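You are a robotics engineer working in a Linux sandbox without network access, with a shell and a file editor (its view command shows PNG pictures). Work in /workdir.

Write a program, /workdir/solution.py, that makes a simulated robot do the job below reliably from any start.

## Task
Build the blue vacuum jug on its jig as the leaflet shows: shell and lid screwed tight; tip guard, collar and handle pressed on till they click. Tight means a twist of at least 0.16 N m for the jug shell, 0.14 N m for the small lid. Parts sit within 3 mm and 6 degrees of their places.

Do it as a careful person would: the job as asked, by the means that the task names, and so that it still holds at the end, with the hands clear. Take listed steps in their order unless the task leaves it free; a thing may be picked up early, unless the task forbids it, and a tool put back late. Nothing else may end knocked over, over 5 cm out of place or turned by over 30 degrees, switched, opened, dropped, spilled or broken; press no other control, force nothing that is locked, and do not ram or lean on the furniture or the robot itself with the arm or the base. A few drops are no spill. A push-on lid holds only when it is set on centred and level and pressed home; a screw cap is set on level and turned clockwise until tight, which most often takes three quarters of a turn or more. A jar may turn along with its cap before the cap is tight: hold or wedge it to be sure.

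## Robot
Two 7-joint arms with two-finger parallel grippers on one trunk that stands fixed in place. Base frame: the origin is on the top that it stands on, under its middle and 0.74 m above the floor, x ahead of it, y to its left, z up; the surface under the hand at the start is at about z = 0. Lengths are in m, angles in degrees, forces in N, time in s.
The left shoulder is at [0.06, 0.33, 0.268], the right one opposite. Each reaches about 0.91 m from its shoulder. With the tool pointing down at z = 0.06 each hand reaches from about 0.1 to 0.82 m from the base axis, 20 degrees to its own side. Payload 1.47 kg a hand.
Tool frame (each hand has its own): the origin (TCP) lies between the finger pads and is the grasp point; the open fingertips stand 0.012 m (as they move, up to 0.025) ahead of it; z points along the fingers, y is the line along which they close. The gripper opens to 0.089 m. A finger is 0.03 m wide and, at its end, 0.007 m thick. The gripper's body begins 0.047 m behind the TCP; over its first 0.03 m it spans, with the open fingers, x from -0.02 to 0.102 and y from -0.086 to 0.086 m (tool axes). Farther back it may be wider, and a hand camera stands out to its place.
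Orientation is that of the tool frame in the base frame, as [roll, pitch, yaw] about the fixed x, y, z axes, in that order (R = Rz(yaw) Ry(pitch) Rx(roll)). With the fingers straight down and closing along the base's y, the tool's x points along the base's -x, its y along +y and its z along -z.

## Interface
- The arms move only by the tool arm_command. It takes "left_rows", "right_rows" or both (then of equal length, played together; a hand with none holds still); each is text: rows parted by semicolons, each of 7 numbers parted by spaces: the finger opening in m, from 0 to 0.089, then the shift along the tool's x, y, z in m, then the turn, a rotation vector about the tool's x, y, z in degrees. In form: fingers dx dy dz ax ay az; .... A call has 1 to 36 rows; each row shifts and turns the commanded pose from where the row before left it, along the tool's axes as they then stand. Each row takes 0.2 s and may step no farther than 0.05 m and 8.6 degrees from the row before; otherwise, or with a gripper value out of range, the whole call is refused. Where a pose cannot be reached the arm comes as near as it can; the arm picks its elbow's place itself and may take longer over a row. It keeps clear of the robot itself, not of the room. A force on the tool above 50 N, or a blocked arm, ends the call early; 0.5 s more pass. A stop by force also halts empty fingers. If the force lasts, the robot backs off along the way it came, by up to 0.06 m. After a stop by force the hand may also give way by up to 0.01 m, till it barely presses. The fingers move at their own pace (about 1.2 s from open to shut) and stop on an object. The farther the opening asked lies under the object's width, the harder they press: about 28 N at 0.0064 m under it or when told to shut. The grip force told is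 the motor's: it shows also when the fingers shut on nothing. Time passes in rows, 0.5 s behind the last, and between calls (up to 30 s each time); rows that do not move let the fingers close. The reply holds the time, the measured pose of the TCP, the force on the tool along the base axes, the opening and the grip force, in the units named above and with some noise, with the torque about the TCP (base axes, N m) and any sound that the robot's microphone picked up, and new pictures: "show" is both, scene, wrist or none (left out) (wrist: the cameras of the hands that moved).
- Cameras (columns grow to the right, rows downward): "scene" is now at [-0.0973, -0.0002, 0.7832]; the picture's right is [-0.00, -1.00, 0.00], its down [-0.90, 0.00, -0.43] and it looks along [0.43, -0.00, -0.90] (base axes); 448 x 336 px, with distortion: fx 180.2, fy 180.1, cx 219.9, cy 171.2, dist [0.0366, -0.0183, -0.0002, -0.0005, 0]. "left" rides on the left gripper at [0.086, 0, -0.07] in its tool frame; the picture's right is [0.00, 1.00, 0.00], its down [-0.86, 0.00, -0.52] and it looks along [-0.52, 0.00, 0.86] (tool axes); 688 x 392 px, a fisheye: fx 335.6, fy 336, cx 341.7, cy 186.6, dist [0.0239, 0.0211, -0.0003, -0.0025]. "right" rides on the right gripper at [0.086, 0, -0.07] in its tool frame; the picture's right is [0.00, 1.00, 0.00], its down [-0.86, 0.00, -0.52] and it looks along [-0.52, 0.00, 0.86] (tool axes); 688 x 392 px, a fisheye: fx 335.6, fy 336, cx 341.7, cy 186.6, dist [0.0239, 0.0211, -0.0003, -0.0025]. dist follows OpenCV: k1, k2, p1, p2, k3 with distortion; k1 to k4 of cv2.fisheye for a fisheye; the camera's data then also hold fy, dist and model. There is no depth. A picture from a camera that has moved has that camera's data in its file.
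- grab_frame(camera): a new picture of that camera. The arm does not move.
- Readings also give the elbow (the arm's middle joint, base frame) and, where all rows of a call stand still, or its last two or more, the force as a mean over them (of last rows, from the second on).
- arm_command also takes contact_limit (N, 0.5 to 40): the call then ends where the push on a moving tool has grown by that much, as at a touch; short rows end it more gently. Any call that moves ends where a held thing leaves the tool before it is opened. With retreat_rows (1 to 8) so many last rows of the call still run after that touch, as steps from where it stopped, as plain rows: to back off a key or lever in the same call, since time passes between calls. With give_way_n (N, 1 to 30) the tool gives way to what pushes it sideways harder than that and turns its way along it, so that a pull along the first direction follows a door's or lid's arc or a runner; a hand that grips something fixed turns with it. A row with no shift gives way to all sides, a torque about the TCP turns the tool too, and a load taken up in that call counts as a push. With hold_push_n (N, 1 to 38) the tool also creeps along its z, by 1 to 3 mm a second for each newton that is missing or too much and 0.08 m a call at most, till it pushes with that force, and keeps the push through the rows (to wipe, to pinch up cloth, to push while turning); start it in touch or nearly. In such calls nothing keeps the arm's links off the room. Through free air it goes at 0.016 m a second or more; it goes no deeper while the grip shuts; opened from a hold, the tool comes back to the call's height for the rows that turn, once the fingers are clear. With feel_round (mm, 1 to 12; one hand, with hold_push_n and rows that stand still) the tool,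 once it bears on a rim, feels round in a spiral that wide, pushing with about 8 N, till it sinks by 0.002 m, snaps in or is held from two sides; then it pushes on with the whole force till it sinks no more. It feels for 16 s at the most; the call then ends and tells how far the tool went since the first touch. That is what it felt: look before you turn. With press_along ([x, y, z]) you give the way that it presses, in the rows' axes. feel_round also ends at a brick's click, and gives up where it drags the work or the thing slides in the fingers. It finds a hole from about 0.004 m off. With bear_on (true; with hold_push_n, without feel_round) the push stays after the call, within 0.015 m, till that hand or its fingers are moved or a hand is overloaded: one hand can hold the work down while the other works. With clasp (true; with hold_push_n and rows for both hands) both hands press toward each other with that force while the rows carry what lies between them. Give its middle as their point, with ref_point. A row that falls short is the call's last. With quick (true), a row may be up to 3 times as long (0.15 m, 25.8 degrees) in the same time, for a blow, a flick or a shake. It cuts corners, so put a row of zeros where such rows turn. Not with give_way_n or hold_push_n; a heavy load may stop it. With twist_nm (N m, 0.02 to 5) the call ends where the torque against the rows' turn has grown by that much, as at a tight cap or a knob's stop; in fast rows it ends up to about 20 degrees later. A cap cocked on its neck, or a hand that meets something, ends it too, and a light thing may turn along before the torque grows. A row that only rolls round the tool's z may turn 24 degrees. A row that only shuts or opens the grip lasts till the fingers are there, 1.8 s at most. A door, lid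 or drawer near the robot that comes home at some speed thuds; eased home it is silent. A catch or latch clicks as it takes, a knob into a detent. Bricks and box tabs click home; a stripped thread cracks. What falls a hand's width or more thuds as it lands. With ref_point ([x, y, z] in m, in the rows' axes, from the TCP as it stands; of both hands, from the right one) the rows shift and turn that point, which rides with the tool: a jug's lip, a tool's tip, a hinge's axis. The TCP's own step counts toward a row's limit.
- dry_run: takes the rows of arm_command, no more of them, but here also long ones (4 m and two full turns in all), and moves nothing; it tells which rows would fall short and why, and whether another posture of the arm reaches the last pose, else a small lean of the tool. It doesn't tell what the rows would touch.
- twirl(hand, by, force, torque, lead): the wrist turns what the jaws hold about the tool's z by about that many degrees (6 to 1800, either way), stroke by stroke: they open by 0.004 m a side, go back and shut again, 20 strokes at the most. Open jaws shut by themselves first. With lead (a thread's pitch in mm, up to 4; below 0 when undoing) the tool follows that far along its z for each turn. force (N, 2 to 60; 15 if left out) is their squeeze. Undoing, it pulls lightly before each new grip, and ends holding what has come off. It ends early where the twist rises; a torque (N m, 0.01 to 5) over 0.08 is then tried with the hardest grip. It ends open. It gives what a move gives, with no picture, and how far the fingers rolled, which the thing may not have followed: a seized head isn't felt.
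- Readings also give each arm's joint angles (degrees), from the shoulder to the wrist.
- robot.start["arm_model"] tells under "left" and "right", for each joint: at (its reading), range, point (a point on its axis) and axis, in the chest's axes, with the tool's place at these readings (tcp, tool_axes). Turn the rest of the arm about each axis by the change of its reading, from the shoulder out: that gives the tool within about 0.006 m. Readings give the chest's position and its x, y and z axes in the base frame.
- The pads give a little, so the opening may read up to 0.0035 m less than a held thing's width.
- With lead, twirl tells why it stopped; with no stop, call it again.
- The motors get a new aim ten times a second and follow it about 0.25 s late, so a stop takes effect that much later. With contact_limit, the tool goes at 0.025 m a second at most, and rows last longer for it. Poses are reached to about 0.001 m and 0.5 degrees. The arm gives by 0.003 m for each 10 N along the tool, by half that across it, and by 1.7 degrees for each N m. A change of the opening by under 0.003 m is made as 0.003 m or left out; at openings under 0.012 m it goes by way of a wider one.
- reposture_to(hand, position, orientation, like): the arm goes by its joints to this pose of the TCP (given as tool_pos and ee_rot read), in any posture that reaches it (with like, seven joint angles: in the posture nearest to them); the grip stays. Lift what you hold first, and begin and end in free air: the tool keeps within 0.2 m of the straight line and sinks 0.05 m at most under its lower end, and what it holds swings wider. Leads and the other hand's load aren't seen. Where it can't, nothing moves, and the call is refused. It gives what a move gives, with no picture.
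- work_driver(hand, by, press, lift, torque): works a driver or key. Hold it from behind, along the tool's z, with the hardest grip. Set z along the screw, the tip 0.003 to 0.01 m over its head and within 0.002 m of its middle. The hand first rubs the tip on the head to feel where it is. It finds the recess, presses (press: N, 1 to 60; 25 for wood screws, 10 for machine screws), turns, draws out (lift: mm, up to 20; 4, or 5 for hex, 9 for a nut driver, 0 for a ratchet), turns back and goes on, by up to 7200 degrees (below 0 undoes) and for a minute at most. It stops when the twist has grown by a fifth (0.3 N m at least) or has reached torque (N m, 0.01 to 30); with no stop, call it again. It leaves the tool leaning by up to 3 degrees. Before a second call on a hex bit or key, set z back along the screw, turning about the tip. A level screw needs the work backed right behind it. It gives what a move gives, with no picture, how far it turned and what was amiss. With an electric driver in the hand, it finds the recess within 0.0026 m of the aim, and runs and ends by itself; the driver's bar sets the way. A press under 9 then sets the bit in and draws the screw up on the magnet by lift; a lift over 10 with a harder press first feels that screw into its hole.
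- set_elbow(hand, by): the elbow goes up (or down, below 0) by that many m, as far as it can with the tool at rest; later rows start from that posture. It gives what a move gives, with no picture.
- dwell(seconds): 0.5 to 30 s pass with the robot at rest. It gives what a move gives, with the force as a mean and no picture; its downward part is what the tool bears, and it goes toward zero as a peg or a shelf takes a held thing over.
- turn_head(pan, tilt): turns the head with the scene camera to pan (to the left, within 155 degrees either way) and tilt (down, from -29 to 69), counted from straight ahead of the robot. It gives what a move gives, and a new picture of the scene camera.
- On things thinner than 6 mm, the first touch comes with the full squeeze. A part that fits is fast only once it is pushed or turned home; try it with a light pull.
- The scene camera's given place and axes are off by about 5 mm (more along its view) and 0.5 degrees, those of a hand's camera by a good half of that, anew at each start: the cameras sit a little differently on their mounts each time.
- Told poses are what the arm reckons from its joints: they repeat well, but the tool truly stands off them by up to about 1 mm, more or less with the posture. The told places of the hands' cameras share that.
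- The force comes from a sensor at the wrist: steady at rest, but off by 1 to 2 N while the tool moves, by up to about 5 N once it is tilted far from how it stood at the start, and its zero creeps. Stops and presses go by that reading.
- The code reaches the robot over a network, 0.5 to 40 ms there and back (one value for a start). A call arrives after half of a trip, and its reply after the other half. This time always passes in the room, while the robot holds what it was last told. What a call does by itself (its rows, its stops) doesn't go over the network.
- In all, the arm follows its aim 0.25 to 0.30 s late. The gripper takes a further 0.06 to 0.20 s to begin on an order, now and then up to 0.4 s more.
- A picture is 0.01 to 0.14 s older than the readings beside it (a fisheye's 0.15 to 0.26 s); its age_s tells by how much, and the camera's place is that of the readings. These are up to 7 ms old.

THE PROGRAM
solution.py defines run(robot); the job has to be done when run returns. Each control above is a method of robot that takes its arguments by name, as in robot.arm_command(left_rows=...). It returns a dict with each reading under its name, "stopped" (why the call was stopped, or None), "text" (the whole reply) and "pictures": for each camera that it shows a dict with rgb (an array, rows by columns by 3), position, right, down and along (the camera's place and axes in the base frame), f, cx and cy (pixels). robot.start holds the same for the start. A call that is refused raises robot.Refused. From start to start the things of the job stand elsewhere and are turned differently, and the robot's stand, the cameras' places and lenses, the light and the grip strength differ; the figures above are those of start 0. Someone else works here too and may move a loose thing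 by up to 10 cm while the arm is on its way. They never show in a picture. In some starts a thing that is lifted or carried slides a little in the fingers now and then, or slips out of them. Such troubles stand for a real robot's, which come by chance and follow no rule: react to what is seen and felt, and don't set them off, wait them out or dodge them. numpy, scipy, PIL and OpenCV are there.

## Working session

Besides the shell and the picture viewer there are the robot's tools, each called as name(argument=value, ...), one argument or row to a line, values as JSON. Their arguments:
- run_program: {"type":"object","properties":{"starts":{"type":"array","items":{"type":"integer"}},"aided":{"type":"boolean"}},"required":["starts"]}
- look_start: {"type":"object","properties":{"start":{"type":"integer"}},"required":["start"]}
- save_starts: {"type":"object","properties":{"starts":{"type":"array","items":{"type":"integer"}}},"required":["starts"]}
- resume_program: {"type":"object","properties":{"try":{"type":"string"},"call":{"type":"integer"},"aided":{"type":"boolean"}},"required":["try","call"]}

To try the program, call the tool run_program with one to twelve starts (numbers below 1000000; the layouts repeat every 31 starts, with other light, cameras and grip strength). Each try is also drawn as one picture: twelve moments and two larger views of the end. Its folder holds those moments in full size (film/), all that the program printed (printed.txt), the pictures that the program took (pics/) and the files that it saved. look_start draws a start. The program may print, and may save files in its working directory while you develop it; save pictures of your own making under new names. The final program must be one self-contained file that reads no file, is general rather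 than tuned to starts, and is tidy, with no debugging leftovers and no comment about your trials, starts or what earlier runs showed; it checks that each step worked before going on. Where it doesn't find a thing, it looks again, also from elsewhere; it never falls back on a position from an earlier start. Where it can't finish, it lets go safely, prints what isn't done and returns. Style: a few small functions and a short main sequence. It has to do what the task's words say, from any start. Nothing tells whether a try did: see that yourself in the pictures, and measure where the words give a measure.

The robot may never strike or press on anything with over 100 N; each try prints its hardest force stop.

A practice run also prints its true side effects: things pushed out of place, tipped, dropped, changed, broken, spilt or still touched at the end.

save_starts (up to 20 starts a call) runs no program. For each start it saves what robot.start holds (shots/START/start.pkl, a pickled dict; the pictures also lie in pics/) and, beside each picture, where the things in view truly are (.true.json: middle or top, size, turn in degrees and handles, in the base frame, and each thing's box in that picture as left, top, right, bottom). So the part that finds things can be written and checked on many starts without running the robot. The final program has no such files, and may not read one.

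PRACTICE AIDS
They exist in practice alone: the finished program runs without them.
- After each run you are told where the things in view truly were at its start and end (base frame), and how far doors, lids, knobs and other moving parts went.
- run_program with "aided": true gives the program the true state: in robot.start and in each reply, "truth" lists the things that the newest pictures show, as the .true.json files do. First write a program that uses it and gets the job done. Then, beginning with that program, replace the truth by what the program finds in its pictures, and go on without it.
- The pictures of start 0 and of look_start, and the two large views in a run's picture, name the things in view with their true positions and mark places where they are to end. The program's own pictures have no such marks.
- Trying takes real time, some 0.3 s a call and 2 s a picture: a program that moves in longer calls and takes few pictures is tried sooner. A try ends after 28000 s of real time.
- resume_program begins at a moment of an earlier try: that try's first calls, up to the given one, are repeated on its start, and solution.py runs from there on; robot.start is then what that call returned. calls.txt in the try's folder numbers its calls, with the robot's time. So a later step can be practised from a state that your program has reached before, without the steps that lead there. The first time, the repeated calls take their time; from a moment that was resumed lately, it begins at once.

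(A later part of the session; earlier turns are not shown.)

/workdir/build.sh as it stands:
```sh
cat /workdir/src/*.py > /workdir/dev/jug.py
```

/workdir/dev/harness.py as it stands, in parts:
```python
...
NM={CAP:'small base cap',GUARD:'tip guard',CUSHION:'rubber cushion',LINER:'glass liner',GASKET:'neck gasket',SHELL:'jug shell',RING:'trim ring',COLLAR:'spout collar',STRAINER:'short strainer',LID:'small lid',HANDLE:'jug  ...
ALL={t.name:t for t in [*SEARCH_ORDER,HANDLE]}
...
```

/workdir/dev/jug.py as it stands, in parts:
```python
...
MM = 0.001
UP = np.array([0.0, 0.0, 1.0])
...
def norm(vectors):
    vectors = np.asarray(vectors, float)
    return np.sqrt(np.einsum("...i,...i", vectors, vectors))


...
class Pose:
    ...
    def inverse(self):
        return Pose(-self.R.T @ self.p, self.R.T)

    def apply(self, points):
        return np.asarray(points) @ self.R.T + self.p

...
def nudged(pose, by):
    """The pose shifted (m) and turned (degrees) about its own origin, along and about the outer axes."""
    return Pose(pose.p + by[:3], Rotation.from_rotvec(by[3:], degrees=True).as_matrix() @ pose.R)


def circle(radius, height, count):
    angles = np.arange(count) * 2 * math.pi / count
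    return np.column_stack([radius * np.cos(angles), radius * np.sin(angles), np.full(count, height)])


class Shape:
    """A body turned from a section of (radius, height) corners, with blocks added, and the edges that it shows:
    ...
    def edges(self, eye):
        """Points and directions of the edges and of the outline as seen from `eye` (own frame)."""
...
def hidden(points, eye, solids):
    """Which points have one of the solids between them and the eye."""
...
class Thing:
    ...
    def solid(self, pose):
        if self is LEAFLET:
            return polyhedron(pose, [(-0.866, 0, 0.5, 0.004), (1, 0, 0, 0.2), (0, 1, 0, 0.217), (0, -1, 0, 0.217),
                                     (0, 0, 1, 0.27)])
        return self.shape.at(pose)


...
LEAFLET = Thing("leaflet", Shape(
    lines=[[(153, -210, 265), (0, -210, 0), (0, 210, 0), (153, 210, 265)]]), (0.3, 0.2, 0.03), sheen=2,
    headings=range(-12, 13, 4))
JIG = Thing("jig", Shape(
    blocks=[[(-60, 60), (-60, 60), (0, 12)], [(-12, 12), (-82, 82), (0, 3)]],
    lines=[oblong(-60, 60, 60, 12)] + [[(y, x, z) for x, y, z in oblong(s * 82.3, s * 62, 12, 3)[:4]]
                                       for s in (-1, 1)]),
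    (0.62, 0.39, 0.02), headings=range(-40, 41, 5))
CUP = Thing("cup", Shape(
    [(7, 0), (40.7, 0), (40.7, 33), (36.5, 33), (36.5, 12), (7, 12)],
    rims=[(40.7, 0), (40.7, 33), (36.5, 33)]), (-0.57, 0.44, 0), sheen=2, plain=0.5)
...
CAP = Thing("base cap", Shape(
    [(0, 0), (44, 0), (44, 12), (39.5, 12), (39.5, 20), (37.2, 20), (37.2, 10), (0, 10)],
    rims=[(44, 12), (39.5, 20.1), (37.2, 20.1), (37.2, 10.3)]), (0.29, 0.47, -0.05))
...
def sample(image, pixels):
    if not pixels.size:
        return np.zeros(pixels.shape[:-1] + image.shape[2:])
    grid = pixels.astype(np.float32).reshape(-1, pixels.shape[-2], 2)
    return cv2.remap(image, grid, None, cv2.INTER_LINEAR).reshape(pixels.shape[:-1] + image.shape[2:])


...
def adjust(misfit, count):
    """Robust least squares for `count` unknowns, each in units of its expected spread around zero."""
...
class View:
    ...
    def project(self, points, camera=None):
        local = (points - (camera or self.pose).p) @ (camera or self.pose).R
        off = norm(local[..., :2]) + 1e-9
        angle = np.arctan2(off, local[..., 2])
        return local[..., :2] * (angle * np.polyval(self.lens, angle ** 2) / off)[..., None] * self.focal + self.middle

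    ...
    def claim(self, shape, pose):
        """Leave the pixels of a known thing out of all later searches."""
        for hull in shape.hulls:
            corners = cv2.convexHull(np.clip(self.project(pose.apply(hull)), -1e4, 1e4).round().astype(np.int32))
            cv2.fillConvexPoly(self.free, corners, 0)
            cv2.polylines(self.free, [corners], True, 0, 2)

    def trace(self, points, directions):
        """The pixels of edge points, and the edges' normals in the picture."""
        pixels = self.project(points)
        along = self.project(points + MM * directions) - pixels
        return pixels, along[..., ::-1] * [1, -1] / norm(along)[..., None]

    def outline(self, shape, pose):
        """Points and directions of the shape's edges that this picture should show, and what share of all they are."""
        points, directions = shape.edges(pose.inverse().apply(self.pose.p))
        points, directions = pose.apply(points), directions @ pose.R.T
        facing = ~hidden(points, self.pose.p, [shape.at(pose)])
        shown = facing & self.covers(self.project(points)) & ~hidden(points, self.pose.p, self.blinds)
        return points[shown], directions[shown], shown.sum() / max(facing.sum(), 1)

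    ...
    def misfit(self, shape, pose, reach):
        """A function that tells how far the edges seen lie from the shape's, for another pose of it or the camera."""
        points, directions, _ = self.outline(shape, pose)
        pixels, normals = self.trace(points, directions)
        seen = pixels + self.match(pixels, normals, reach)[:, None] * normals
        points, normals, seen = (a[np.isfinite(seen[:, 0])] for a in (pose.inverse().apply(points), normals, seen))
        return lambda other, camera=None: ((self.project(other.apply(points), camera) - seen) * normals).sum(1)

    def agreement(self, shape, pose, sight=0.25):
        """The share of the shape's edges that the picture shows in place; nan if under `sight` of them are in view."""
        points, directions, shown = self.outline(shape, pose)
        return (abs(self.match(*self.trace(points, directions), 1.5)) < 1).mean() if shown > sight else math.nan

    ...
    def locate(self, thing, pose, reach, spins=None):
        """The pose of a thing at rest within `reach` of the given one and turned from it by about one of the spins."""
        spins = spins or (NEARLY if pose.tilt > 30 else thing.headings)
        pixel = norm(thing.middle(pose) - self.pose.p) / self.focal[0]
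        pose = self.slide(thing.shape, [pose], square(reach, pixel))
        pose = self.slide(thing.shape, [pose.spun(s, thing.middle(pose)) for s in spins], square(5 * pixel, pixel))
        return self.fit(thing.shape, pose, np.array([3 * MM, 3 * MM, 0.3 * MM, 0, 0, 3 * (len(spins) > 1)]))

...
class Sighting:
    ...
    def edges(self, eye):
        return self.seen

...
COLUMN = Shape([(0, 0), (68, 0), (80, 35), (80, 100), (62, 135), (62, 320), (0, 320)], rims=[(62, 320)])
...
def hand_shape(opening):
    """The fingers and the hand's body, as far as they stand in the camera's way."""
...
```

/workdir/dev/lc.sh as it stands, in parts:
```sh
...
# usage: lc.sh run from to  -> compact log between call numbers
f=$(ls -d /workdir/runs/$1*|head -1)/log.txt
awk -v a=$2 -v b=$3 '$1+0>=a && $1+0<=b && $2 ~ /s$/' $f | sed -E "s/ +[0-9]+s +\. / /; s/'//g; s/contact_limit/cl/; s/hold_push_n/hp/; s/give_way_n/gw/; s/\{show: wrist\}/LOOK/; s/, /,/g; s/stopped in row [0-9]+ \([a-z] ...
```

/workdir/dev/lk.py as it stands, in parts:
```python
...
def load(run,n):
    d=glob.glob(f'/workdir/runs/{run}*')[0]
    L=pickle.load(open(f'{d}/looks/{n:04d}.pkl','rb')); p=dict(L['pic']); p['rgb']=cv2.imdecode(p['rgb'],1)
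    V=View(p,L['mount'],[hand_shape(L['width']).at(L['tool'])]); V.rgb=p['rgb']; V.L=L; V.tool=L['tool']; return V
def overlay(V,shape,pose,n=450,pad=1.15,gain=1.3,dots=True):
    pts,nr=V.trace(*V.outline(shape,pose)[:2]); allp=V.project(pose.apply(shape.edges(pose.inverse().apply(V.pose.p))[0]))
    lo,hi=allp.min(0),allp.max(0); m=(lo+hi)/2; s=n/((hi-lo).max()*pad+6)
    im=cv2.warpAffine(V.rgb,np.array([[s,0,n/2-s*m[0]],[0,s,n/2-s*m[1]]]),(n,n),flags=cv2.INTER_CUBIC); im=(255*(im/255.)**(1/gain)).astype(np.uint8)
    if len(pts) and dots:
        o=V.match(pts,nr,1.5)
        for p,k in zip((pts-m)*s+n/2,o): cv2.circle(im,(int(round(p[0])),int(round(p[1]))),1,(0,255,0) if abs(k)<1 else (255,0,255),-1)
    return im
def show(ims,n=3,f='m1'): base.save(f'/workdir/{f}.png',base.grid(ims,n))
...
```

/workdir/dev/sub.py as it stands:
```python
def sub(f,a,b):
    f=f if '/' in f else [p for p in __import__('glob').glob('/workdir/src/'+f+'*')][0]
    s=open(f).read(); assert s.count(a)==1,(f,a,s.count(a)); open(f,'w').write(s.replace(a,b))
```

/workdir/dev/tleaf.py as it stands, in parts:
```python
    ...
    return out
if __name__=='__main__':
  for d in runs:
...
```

View /workdir/runs/059_start135/film.png

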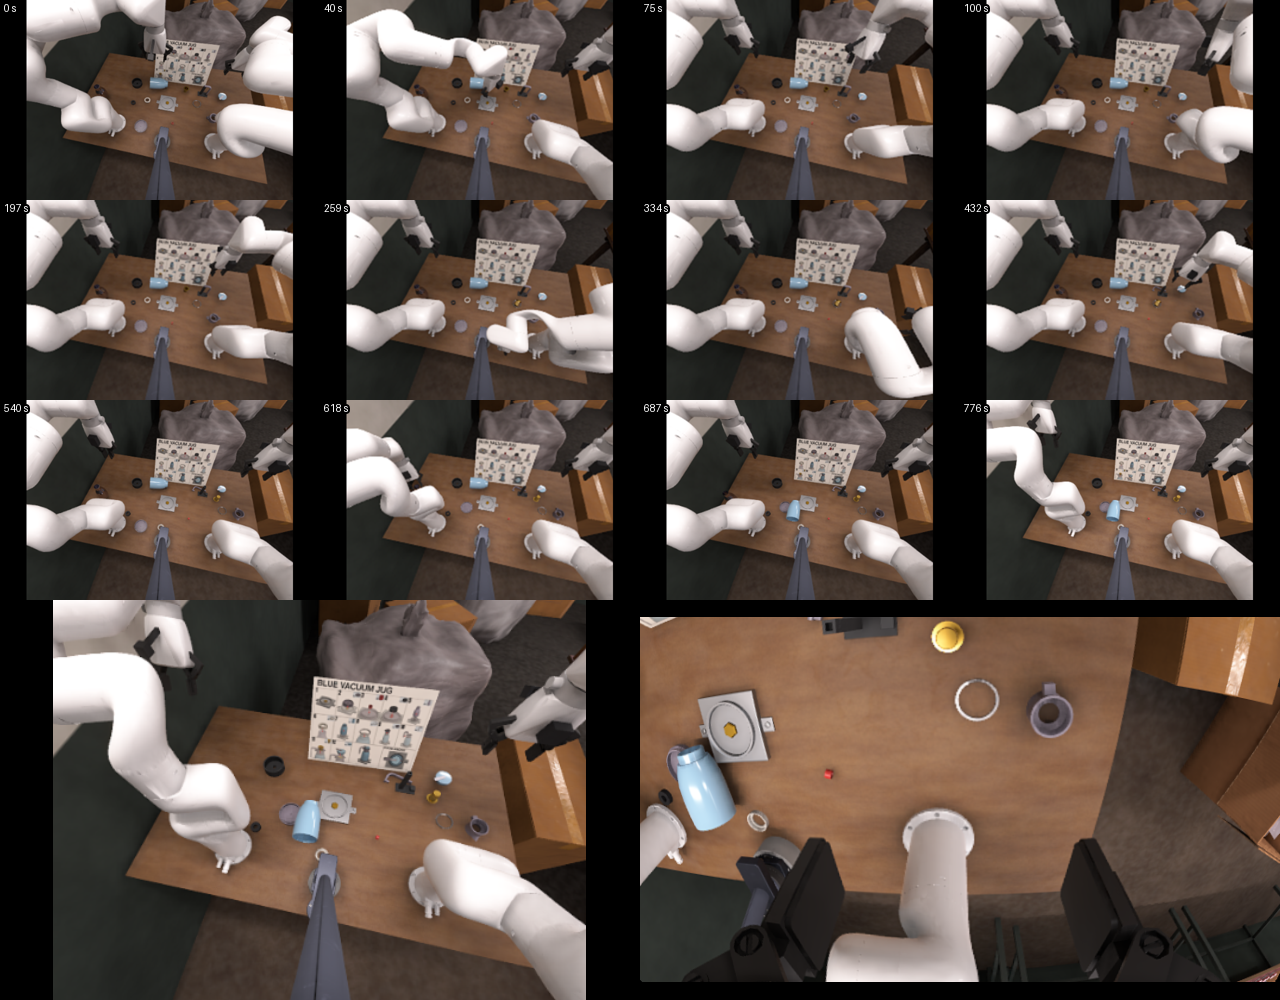

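```bash
cd /workdir/dev && cat > hunt.py <<'E'
from lk import *
from harness import NM
import time
def globe(count):
    k = np.arange(count) + 0.5
    z = 1 - 2 * k / count
    return np.column_stack([np.sqrt(1 - z * z) * np.cos(2.4 * k), np.sqrt(1 - z * z) * np.sin(2.4 * k), z])
GLOBE=globe(200)
_A={}
def geom(shape):
    if shape not in _A:
        hull=np.vstack(shape.hulls); middle=(hull.min(0)+hull.max(0))/2
        out=[]
        for way in GLOBE:
            eye=middle+0.25*way
            points,directions=shape.edges(eye)
            shown=np.flatnonzero(~hidden(points,eye,[shape.distance])&(abs(directions@way)<0.9))
            pick=shown[np.linspace(0,len(shown)-1,48).astype(int)]
            out.append([points[pick]-middle,directions[pick]])
        _A[shape]=middle,hull-middle,np.float32(out)
    return _A[shape]
TH=0.6
def gaps(V):
    if not hasattr(V,'gaps'):
        V.gaps=np.array([cv2.distanceTransform(np.uint8((V.field[...,:2]@way[:2]<TH)|(V.free==0)),cv2.DIST_L2,3) for way in circle(1,0,12)])
        V.gaps[:,V.free==0]=np.nan
    return V.gaps
def likeness(V,shape,places,turns,slack,step=1):
    _,_,aspects=geom(shape)
    eyes=np.einsum('nij,ni->nj',turns,V.pose.p-places)
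    points,directions=(aspects[(eyes@GLOBE.T).argmax(1),:,::step]@turns.transpose(0,2,1)[:,None]).transpose(1,0,2,3)
    pixels,normals=V.trace(points+places[:,None],directions)
    G=gaps(V)
    bins=np.round(np.arctan2(normals[...,1],normals[...,0])*12/math.pi).astype(int)%12
    x,y=np.clip(pixels+0.5,0,np.array(G.shape[:0:-1])-1).astype(int).transpose(2,0,1)
    far=G[bins,y,x]*(norm(eyes)/V.focal[0]/slack)[:,None]
    return np.nan_to_num(1/(1+far*far),nan=NAN).mean(1)
NAN=0.3
def hunt(thing,views,spot,reach,N=60000,dbg=False):
    shape=thing.shape; middle,hull,_=geom(shape); size=np.median(norm(hull)); rng=np.random.default_rng(0)
    def jitter(turns,by): return Rotation.from_rotvec(rng.normal(0,by,(len(turns),3))).as_matrix()@turns
    def rest(turns): return -(turns[:,2]@hull.T).min(1)
    def score(p,R,slack,step=1): return np.mean([likeness(V,shape,p,R,slack,step) for V in views],0)
    pool=Rotation.random(1000,random_state=0).as_matrix()
    for k in range(12):
        other=jitter(pool,0.2); better=(rest(other)<rest(pool))&(np.arange(1000)%12>=k); pool[better]=other[better]
    pick=rng.integers(1000,size=N)
    turns=Rotation.from_rotvec(np.outer(rng.uniform(0,2*math.pi,N),UP)).as_matrix()@pool[pick]
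    places=spot+np.column_stack([rng.uniform(-reach,reach,(N,2)),rest(pool)[pick]+np.maximum(0,rng.uniform(-0.03,0.03,N))])
    # objectness
    t0=time.time()
    scores=np.concatenate([score(places[k:k+5000],turns[k:k+5000],0.2*size,2) for k in range(0,N,5000)])
    t1=time.time()
    for count,spread in zip((400,250,150,80,40,20,10,5),np.geomspace(0.2,0.03,8)):
        best=np.argsort(-scores)[:count]; places,turns=places[best],turns[best]; n=2000//count
        for _ in range(3):
            fresh=(np.arange(count*n)%n>0)[:,None]
            p=np.repeat(places,n,0)+rng.normal(0,0.7*spread*size,(count*n,3))*fresh
            R=jitter(np.repeat(turns,n,0),spread*fresh)
            p[:,2]=np.maximum(p[:,2],rest(R))
            s=score(p,R,max(spread*size,0.6*MM)); best=s.reshape(count,n).argmax(1)+np.arange(count)*n
            places,turns,scores=p[best],R[best],s[best]
    res=[]
    for k in np.argsort(-scores)[:3]:
        pose=fit_all(views,shape,Pose(places[k]-turns[k]@middle,turns[k]))
        res.append((np.nanmean([V.agreement(shape,pose,0.15) for V in views]),scores[k],pose))
    if dbg: print('   t',round(t1-t0,1),round(time.time()-t1,1),[(round(float(r[0]),2),round(float(r[1]),2)) for r in res])
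    return max(res,key=lambda r:r[0])
def fit_all(views,shape,pose):
    play=np.array([2*MM]*3+[3]*3)
    for reach in (3,2,1.5):
        misfits=[V.misfit(shape,pose,reach) for V in views]
        pose=nudged(pose,play*adjust(lambda x:np.concatenate([m(nudged(pose,play*x)) for m in misfits]),6))
    return pose
def mask(V,part,edges_only=(JIG,CAP,CUP)):
    W=V.L['where']; known={}
    for name,pose in W.items():
        if name.startswith('blob'):
            th=ALL[name[5:]]; r=max(th.shape.radius,th.shape.height/2)/MM+6
            V.claim(Shape([(0,0),(r,0),(r,min(r*2,90)),(0,min(2*r,90))],rims=[(r,0)]),pose)
        elif ALL[name] is not part: known[ALL[name]]=pose
    lines=[V.project(V.outline(th.shape,pose)[0]) for th,pose in known.items() if th is not LEAFLET]
    for th,pose in known.items():
        if th is LEAFLET: V.claim(th.shape,pose)
    for s in (.33,-.33): V.claim(COLUMN,Pose([0.06,s,0]))
    V.claim(hand_shape(V.L['width']),V.tool)
    for px in np.vstack(lines).round().astype(int): cv2.circle(V.free,tuple(map(int,px)),3,0,-1)
def cases():
    for run in sorted(glob.glob('/workdir/runs/*/drops.pkl')):
        d=os.path.dirname(run); D=pickle.load(open(run,'rb')); ns=sorted(int(f[:4]) for f in os.listdir(d+'/looks'))
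        for e in D:
            if e['part']!='all': yield os.path.basename(d),ALL[e['part']],[n for n in ns if e['calls'][0]<n<=e['calls'][1]],e['spot']
if __name__=='__main__':
    ims=[]; C=list(cases())
    for i in eval(sys.argv[1]):
        run,part,ns,spot=C[i]; views=[load(run,n) for n in ns]
        for V in views: mask(V,part)
        sh,sc,pose=hunt(part,views,spot*[1,1,0],0.12,dbg=True)
        t=views[0].L['truth'].get(NM[part])
        print(i,run[-3:],part.name,round(sh,2),round(sc,2),pose.apply(geom(part.shape)[0]).round(3),round(pose.tilt),t and (t['centre'],t['tilt']),flush=True)
        im=overlay(views[1],part.shape,pose,n=240,pad=1.8); cv2.putText(im,f'{i} {part.name} {sh:.2f}',(2,12),0,.45,(255,255,0),1); ims.append(im)
    show(ims,6)
E
time python hunt.py "range(23)"
```

```text
   t 1.5 1.8 [(0.66, 0.93), (0.65, 0.92), (0.6, 0.92)]
0 133 tip guard 0.66 0.93 [0.168 0.082 0.006] 2 None
   t 1.4 2.0 [(0.25, 0.39), (0.23, 0.39), (0.23, 0.39)]
1 133 collar 0.25 0.39 [0.265 0.016 0.026] 165 None
   t 1.4 1.9 [(0.79, 0.92), (0.79, 0.91), (0.77, 0.91)]
2 133 handle 0.79 0.91 [ 0.281 -0.101  0.01 ] 90 None
   t 1.5 1.8 [(0.61, 0.75), (0.61, 0.74), (0.61, 0.74)]
3 135 strainer 0.61 0.74 [ 0.319 -0.207  0.017] 80 ([0.32, -0.207, 0.016], 79)
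   t 1.4 1.8 [(0.61, 0.89), (0.59, 0.88), (0.59, 0.88)]
4 135 tip guard 0.61 0.89 [ 0.191 -0.157  0.008] 89 ([0.191, -0.156, 0.008], 90)
   t 1.6 2.1 [(0.84, 0.91), (0.84, 0.91), (0.84, 0.91)]
5 135 collar 0.84 0.91 [ 0.293 -0.492  0.018] 180 None
   t 1.5 2.1 [(0.83, 0.92), (0.83, 0.92), (0.83, 0.91)]
6 135 lid 0.83 0.92 [ 0.477 -0.38   0.016] 0 None
   t 1.5 2.0 [(0.56, 0.84), (0.56, 0.84), (0.56, 0.84)]
7 135 handle 0.56 0.84 [ 0.438 -0.218  0.013] 90 None
   t 1.4 1.8 [(0.91, 1.0), (0.91, 1.0), (0.91, 1.0)]
8 135 trim ring 0.91 1.0 [ 0.291 -0.491  0.033] 0 None
   t 1.4 2.0 [(0.17, 0.53), (0.32, 0.51), (0.31, 0.51)]
9 135 gasket 0.32 0.51 [ 0.255 -0.012  0.026] 54 NoneTraceback (most recent call last):
  File "/workdir/dev/hunt.py", line 98, in <module>
    sh,sc,pose=hunt(part,views,spot*[1,1,0],0.12,dbg=True)
               ~~~~^^^^^^^^^^^^^^^^^^^^^^^^^^^^^^^^^^^^^^^
  File "/workdir/dev/hunt.py", line 40, in hunt
    shape=thing.shape; middle,hull,_=geom(shape); size=np.median(norm(hull)); rng=np.random.default_rng(0)
                                     ~~~~^^^^^^^
  File "/workdir/dev/hunt.py", line 18, in geom
    pick=shown[np.linspace(0,len(shown)-1,48).astype(int)]
         ~~~~~^^^^^^^^^^^^^^^^^^^^^^^^^^^^^^^^^^^^^^^^^^^^
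IndexError: index 0 is out of bounds for axis 0 with size 0

real	0m41.790s
user	1m13.278s
sys	0m0.244s
```

```bash
cd /workdir/dev && python - <<'E'
from sub import sub
sub('/workdir/dev/hunt.py','''            pick=shown[''','''            if len(shown)<8: shown=np.arange(len(points))
            pick=shown[''')
E
time python hunt.py "range(23)" | grep -v "^   t" | tail -14
```

```text
9 135 gasket 0.32 0.51 [ 0.255 -0.012  0.026] 54 None
10 135 base cap 1.0 1.0 [0.216 0.154 0.015] 178 None
11 135 liner 0.24 0.53 [0.191 0.572 0.066] 32 None
12 135 shell 0.8 0.81 [0.193 0.093 0.043] 92 None
13 145 strainer 0.66 0.9 [0.438 0.206 0.017] 80 ([0.438, 0.207, 0.017], 79)
14 145 tip guard 0.46 0.87 [ 0.546 -0.399  0.007] 1 ([0.546, -0.399, 0.006], 180)
15 145 handle 0.71 0.95 [ 0.359 -0.132  0.007] 91 ([0.361, -0.134, 0.008], 90)
16 145 trim ring 0.94 0.99 [ 0.379 -0.408  0.006] 180 ([0.378, -0.408, 0.002], 0)
17 145 gasket 0.85 0.88 [0.229 0.099 0.023] 22 ([0.229, 0.1, 0.023], 23)
18 145 base cap 0.68 0.81 [0.247 0.08  0.021] 164 ([0.245, 0.079, 0.033], 16)
19 145 liner 0.37 0.56 [0.242 0.003 0.036] 88 ([0.243, -0.004, 0.042], 77)
20 145 shell 0.91 0.89 [-0.004 -0.159  0.043] 93 ([-0.004, -0.159, 0.043], 94)
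21 148 strainer 0.71 0.89 [ 0.239 -0.169  0.018] 80 ([0.239, -0.169, 0.017], 79)
22 148 collar 0.68 0.8 [0.147 0.102 0.03 ] 91 None
real	1m35.081s
user	2m50.737s
sys	0m0.383s
```

View /workdir/m1.png

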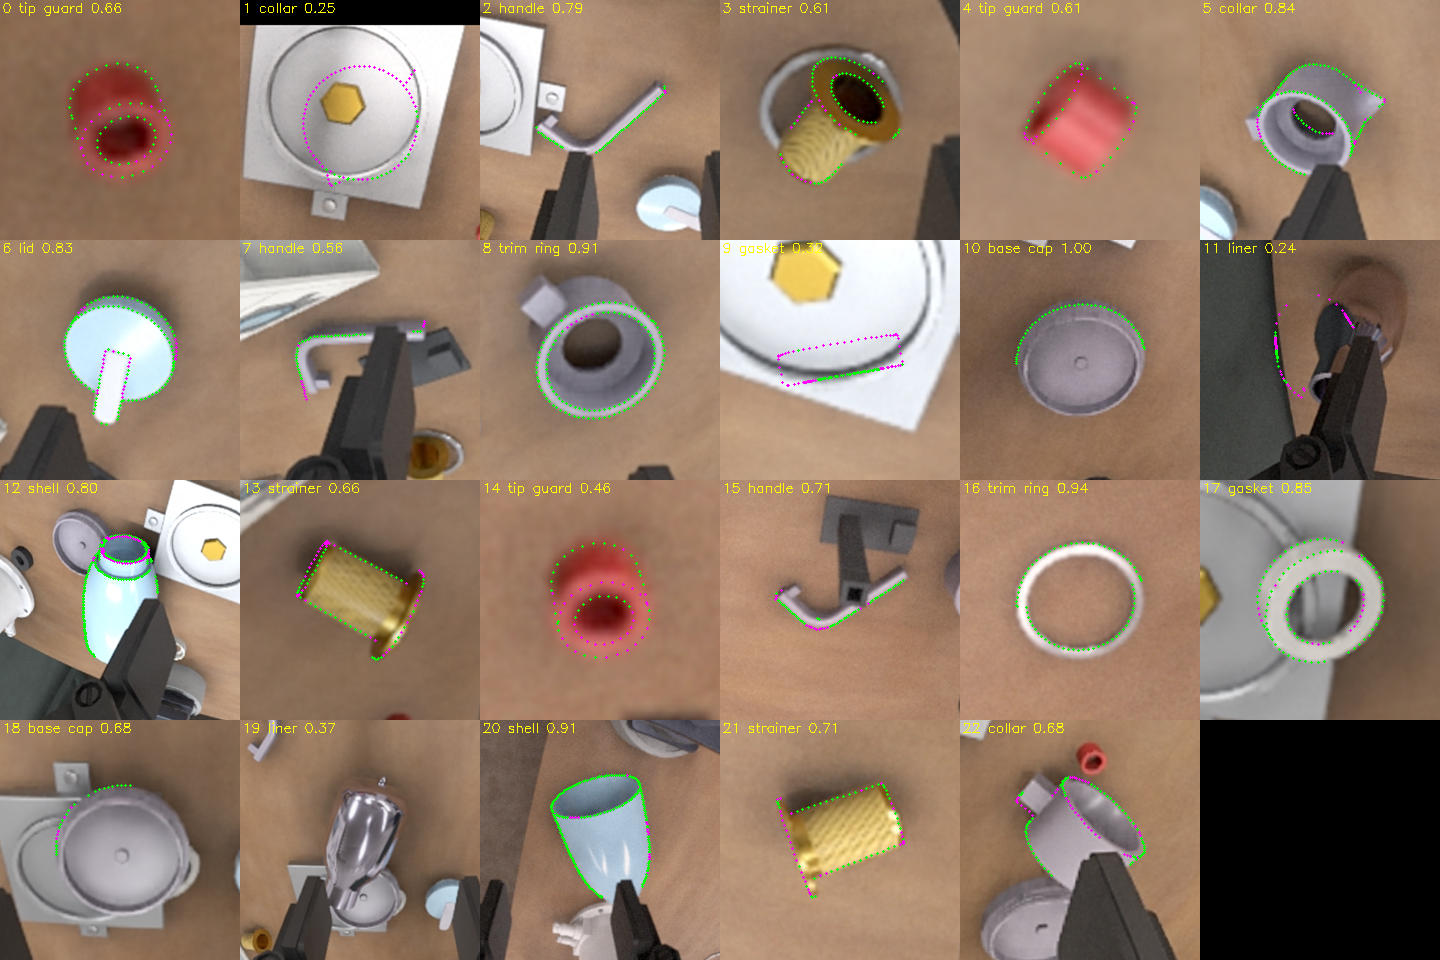

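```bash
cd /workdir/dev && cat > x9.py <<'E'
from hunt import *
C=list(cases()); ims=[]
for i in (2,15):
    run,part,ns,spot=C[i]; views=[load(run,n) for n in ns]
    for V in views: mask(V,part)
    sh,sc,pose=hunt(part,views,spot*[1,1,0],0.12); print(pose.R.round(2),pose.p)
    pickle.dump(pose,open(f'/tmp/h{i}.pkl','wb'))
    # rectified on the upper side face
    for V in views:
        s=np.sign(pose.R[2,1]); X,Z=np.meshgrid(np.arange(-35,35,.2),np.arange(122,5,-.2))
        pts=pose.apply(np.stack([X,np.full(X.shape,7.45*s),Z],-1)*MM); im=sample(V.rgb,V.project(pts)); im=(255*(im/255.)**.8).astype(np.uint8)
        for x in range(-30,31,10): im[:,int((x+35)*5)][::4]=(0,255,0) if x else (255,255,0)
        for z in range(10,121,10): im[int((122-z)*5)][::4]=(0,255,0) if z!=100 else (255,255,0)
        ims.append(im)
show(ims,4)
E
python x9.py
```

```text
[[ 0.5   0.05 -0.86]
 [ 0.86  0.08  0.5 ]
 [ 0.1  -1.    0.  ]] [ 0.3362 -0.134   0.0093]
[[ 0.67  0.02 -0.74]
 [ 0.74  0.01  0.67]
 [ 0.02 -1.   -0.01]] [ 0.4062 -0.1763  0.0076]
```

View /workdir/m1.png

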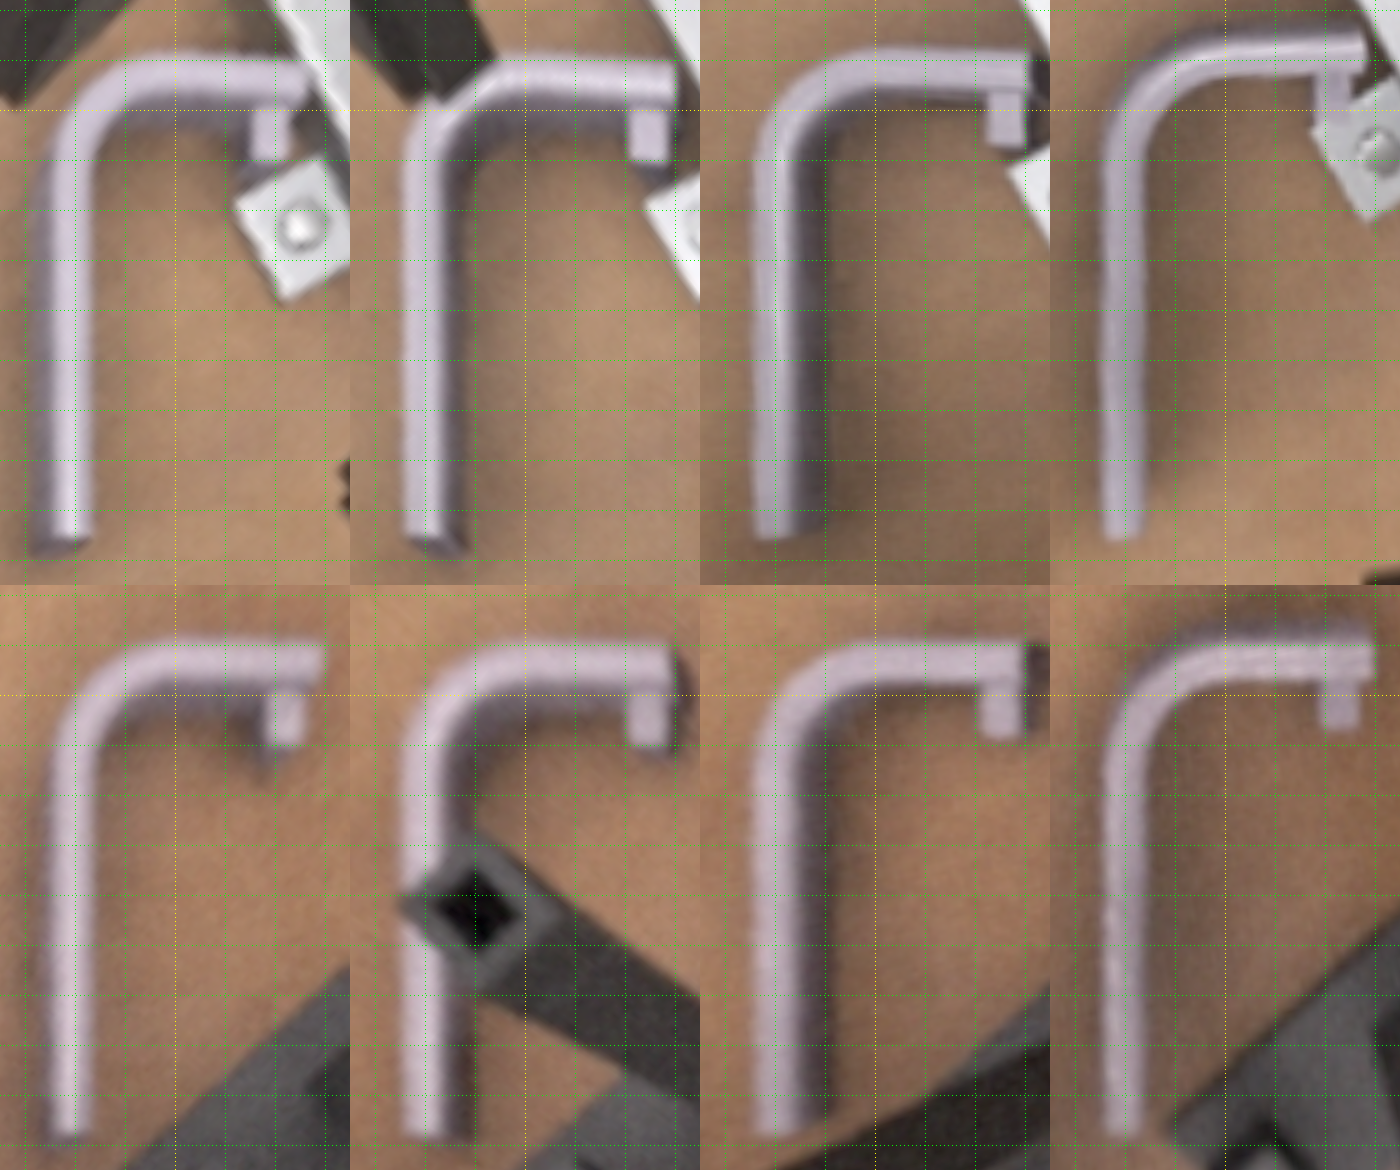

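```bash
cd /workdir/dev && python - <<'E'
from sub import sub
sub('1','''    """A body turned from a section of (radius, height) corners, with blocks added, and the edges that it shows:
    round rims (radius, height) and lines through points. All are given in mm."""''','''    """A body turned from a section of (radius, height) corners, with blocks added, and the edges that it shows:
    round rims (radius, height), lines through points, and the outline of a rod given by its girths. All are in mm."""''')
sub('1','''blocks=(), lines=()):''','''blocks=(), lines=(), rod=()):''')
sub('1','''        self.hulls += [np.array([p for p, _ in self.marks])] if self.marks else []
''','''        self.rod = np.array(rod, float) * MM
        self.hulls += [np.vstack([*(p for p, _ in self.marks), *self.rod[::4, ::3]] if rod else [p for p, _ in self.marks])] if self.marks else []
''')
sub('1','''        found = list(self.marks)
''','''        found = list(self.marks)
        for girth, following in zip(self.rod, self.rod[1:]):
            along = (following - girth).mean(0)
            side = girth @ np.cross(along, eye - girth.mean(0))
            found += [((girth + following)[k] / 2, along / norm(along)) for k in (side.argmin(), side.argmax())]
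''')
E
sh ../build.sh; cat > x10.py <<'E'
from hunt import *
def rodshape(a=4,b=7.45,e=3,x0=-23,z0=110,R=16,xe=27.2,zb=15.5,pz=95,px0=16,px1=24):
    spine=[(x,z0,90) for x in np.linspace(xe,x0+R,14)[:-1]]+[(x0+R+R*math.cos(math.radians(t)),z0-R+R*math.sin(math.radians(t)),t) for t in range(90,180,9)]+[(x0,z,180) for z in np.linspace(z0-R,zb,30)]
    c=circle(1,0,24)[:,:2]; c=c/((abs(c)**e).sum(1,keepdims=True))**(1/e) if 0 else np.sign(c)*abs(c)**(2/e)
    rod=[[(x+a*u*math.cos(math.radians(t)),b*v,z+a*u*math.sin(math.radians(t))) for u,v in c] for x,z,t in spine]
    return Shape(blocks=[[(-14,27),(-5,5),(107.5,112.5)],[(-25.5,-20.5),(-5,5),(15.5,101)],[(16.5,23.5),(-3.5,3.5),(pz,106)]],rod=rod,
      lines=[[(px0,y,105),(px0,y,pz),(px1,y,pz),(px1,y,105)] for y in (-4,4)]+[[(x,-6,z),(x,6,z)] for x,z in ((27.3,114.1),(-26.3,16))]+[[(xe,y,107),(xe,y,113)] for y in (-7,7)]+[[(-26,y,zb),(-20,y,zb)] for y in (-7,7)])
C=list(cases()); L=[]
for i in (2,15):
    run,part,ns,spot=C[i]; views=[load(run,n) for n in ns]
    for V in views: mask(V,part)
    L.append((views,pickle.load(open(f'/tmp/h{i}.pkl','rb'))))
if __name__=='__main__':
  for kw in [{},dict(e=2),dict(e=2.5),dict(e=4),dict(e=6),dict(a=3.7),dict(a=4.3),dict(R=15),dict(R=17),dict(pz=94),dict(pz=96),dict(zb=15),dict(zb=16)]:
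    sh=rodshape(**kw); out=[]
    for views,p in L:
        p=p@Pose([0.0025,0,-0.002])
        for _ in range(2): p=fit_all(views,sh,p)
        res=np.concatenate([V.misfit(sh,p,2)(p) for V in views])
        out+=[np.mean([V.agreement(sh,p) for V in views]).round(3),np.median(abs(res)).round(3),(p.apply([0,0,.0645])*1000).round(1),p.R[2].round(3)]
    print(kw,*out)
E
python x10.py
```

```text
{} 0.622 0.551 [282.2 -99.7   9.6] [ 0.036 -0.999 -0.012] 0.553 0.597 [ 362.9 -132.8    9.6] [ 0.071 -0.997 -0.027]
{'e': 2} 0.49 0.756 [282.5 -99.2  11.9] [ 0.108 -0.994 -0.036] 0.493 0.668 [ 363.  -133.1   10.2] [-0.009 -1.    -0.015]
{'e': 2.5} 0.541 0.69 [282.4 -99.5  10.7] [ 0.075 -0.997 -0.026] 0.516 0.713 [ 363.  -132.8   10.3] [ 0.078 -0.996 -0.035]
{'e': 4} 0.724 0.379 [282.1 -99.9   9. ] [ 0.016 -1.    -0.002] 0.604 0.503 [ 362.7 -132.9    8.5] [ 0.037 -0.999 -0.016]
{'e': 6} 0.719 0.287 [ 282.1 -100.     8.7] [ 0.008 -1.    -0.002] 0.631 0.347 [ 362.5 -133.     7.8] [ 0.008 -1.    -0.005]
{'a': 3.7} 0.53 0.738 [282.6 -99.5  10.7] [ 0.075 -0.997 -0.027] 0.544 0.698 [ 363.2 -132.6   10.3] [ 0.091 -0.995 -0.038]
{'a': 4.3} 0.696 0.42 [282.2 -99.8   9.2] [ 0.026 -1.    -0.007] 0.591 0.531 [ 362.7 -132.9    8.5] [ 0.034 -0.999 -0.013]
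{'R': 15} 0.601 0.546 [282.2 -99.7   9.6] [ 0.033 -0.999 -0.011] 0.531 0.639 [ 362.9 -132.8    9.6] [ 0.084 -0.996 -0.035]
{'R': 17} 0.609 0.541 [282.3 -99.7   9.7] [ 0.036 -0.999 -0.011] 0.562 0.589 [ 362.9 -132.8    9.4] [ 0.061 -0.998 -0.023]
{'pz': 94} 0.623 0.526 [282.2 -99.7   9.7] [ 0.037 -0.999 -0.012] 0.554 0.633 [ 362.9 -132.7    9.3] [ 0.064 -0.998 -0.026]
{'pz': 96} 0.603 0.512 [282.3 -99.7   9.9] [ 0.051 -0.999 -0.016] 0.548 0.62 [ 362.9 -132.8    9.6] [ 0.074 -0.997 -0.029]
{'zb': 15} 0.629 0.537 [282.1 -99.7   9.4] [ 0.026 -1.    -0.007] 0.554 0.626 [ 362.9 -132.7    9.3] [ 0.062 -0.998 -0.025]
{'zb': 16} 0.569 0.605 [ 283.3 -100.2   10.9] [ 0.074 -0.997 -0.006] 0.55 0.609 [ 363.  -132.8    9.6] [ 0.07  -0.997 -0.028]
```

```bash
cd /workdir/dev && cat > x11.py <<'E'
from x10 import *
# top views from pipeline runs
TV=[]
for d in sorted(glob.glob('/workdir/runs/05[678]*')):
    for l in open(d+'/log.txt'):
        if ('close_look handle True' in l or 'inspect handle [' in l):
            n=int(l.split()[0]); V=load(os.path.basename(d),n); W=V.L['where']
            V.blinds+=[ALL[k].solid(p) for k,p in W.items() if k!='handle']
            TV.append((V,W['handle'],l.split()[2]))
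print(len(TV))
for kw in [dict(e=6),dict(e=5,a=4.3),dict(e=4,a=4.4),dict(e=8,a=4.2),dict(e=6,a=4.4),dict(e=6,a=4.3,zb=15,pz=94.5),dict(e=6,a=4.3,zb=15,pz=94.5,z0=109.7,x0=-22.7),dict(e=6,a=4.3,zb=15,pz=94.5,z0=109.7,x0=-22.7,b=7.2)]:
    sh=rodshape(**kw); out=[]
    for views,p in L:
        p=p@Pose([0.0025,0,-0.002])
        for _ in range(2): p=fit_all(views,sh,p)
        res=np.concatenate([V.misfit(sh,p,2)(p) for V in views])
        out+=[np.mean([V.agreement(sh,p) for V in views]).round(3),np.median(abs(res)).round(3),(p.apply([0,0,.0645])*1000).round(1),p.R[2].round(3)]
    print(kw,*out)
    th=replace(HANDLE,shape=sh); D=[]
    for V,p,by in TV:
        a=V.locate(HANDLE,p,0.003,NEARLY); b=V.locate(th,p,0.003,NEARLY); o=a.inverse()@b
        D.append([*(o.apply([.02,0,.1])-[.02,0,.1])*1000,o.yaw,V.agreement(HANDLE.shape,a),V.agreement(sh,b)])
    D=np.array(D); print('    top',np.nanmean(D,0).round(2),np.nanstd(D,0).round(2))
E
python x11.py
```

```text
24
{'e': 6} 0.719 0.287 [ 282.1 -100.     8.7] [ 0.008 -1.    -0.002] 0.631 0.347 [ 362.5 -133.     7.8] [ 0.008 -1.    -0.005]
    top [-0.48  0.    0.08 -0.01  0.8   0.75] [0.62 0.04 0.08 0.22 0.23 0.23]
{'e': 5, 'a': 4.3} 0.71 0.307 [ 282.2 -100.     8.7] [ 0.01  -1.    -0.001] 0.629 0.325 [ 362.5 -133.     7.7] [ 0.007 -1.    -0.003]
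    top [-0.29  0.01  0.08  0.01  0.8   0.75] [1.29 0.08 0.08 0.34 0.23 0.22]
{'e': 4, 'a': 4.4} 0.712 0.295 [ 282.2 -100.     8.9] [ 0.015 -1.    -0.003] 0.636 0.362 [ 362.5 -133.     7.8] [ 0.013 -1.    -0.005]
    top [-0.32  0.02  0.08  0.04  0.8   0.75] [1.22 0.07 0.08 0.31 0.23 0.22]
{'e': 8, 'a': 4.2} 0.701 0.407 [ 282.3 -100.1    8.5] [ 0.006 -1.    -0.002] 0.612 0.343 [ 362.5 -133.     7.4] [ 0.001 -1.    -0.003]
    top [0.13 0.05 0.07 0.39 0.8  0.73] [2.21 0.11 0.08 1.44 0.23 0.23]
{'e': 6, 'a': 4.4} 0.71 0.406 [ 282.3 -100.1    8.5] [ 0.008 -1.    -0.001] 0.614 0.36 [ 362.5 -133.     7.4] [ 0.004 -1.    -0.003]
    top [-0.05  0.01  0.07  0.02  0.8   0.74] [2.23 0.07 0.08 0.47 0.23 0.23]
{'e': 6, 'a': 4.3, 'zb': 15, 'pz': 94.5} 0.696 0.366 [ 282.1 -100.     8.6] [ 0.009 -1.    -0.006] 0.62 0.337 [ 362.5 -132.9    7.5] [ 0.005 -1.    -0.005]
    top [0.06 0.02 0.07 0.05 0.8  0.75] [2.28 0.07 0.08 0.46 0.23 0.23]
{'e': 6, 'a': 4.3, 'zb': 15, 'pz': 94.5, 'z0': 109.7, 'x0': -22.7} 0.712 0.382 [ 281.8 -100.1    8.5] [ 0.005 -1.    -0.002] 0.626 0.344 [ 362.1 -132.9    7.5] [ 0.002 -1.    -0.003]
    top [-0.24  0.02  0.07  0.03  0.8   0.73] [2.36 0.07 0.1  0.4  0.23 0.24]
{'e': 6, 'a': 4.3, 'zb': 15, 'pz': 94.5, 'z0': 109.7, 'x0': -22.7, 'b': 7.2} 0.708 0.345 [ 281.8 -100.1    8.6] [ 0.009 -1.    -0.002] 0.634 0.349 [ 362.1 -132.9    7.6] [ 0.004 -1.    -0.004]
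    top [-1.83  0.05  0.03  0.2   0.8   0.65] [2.75 0.23 0.09 0.89 0.23 0.18]
```

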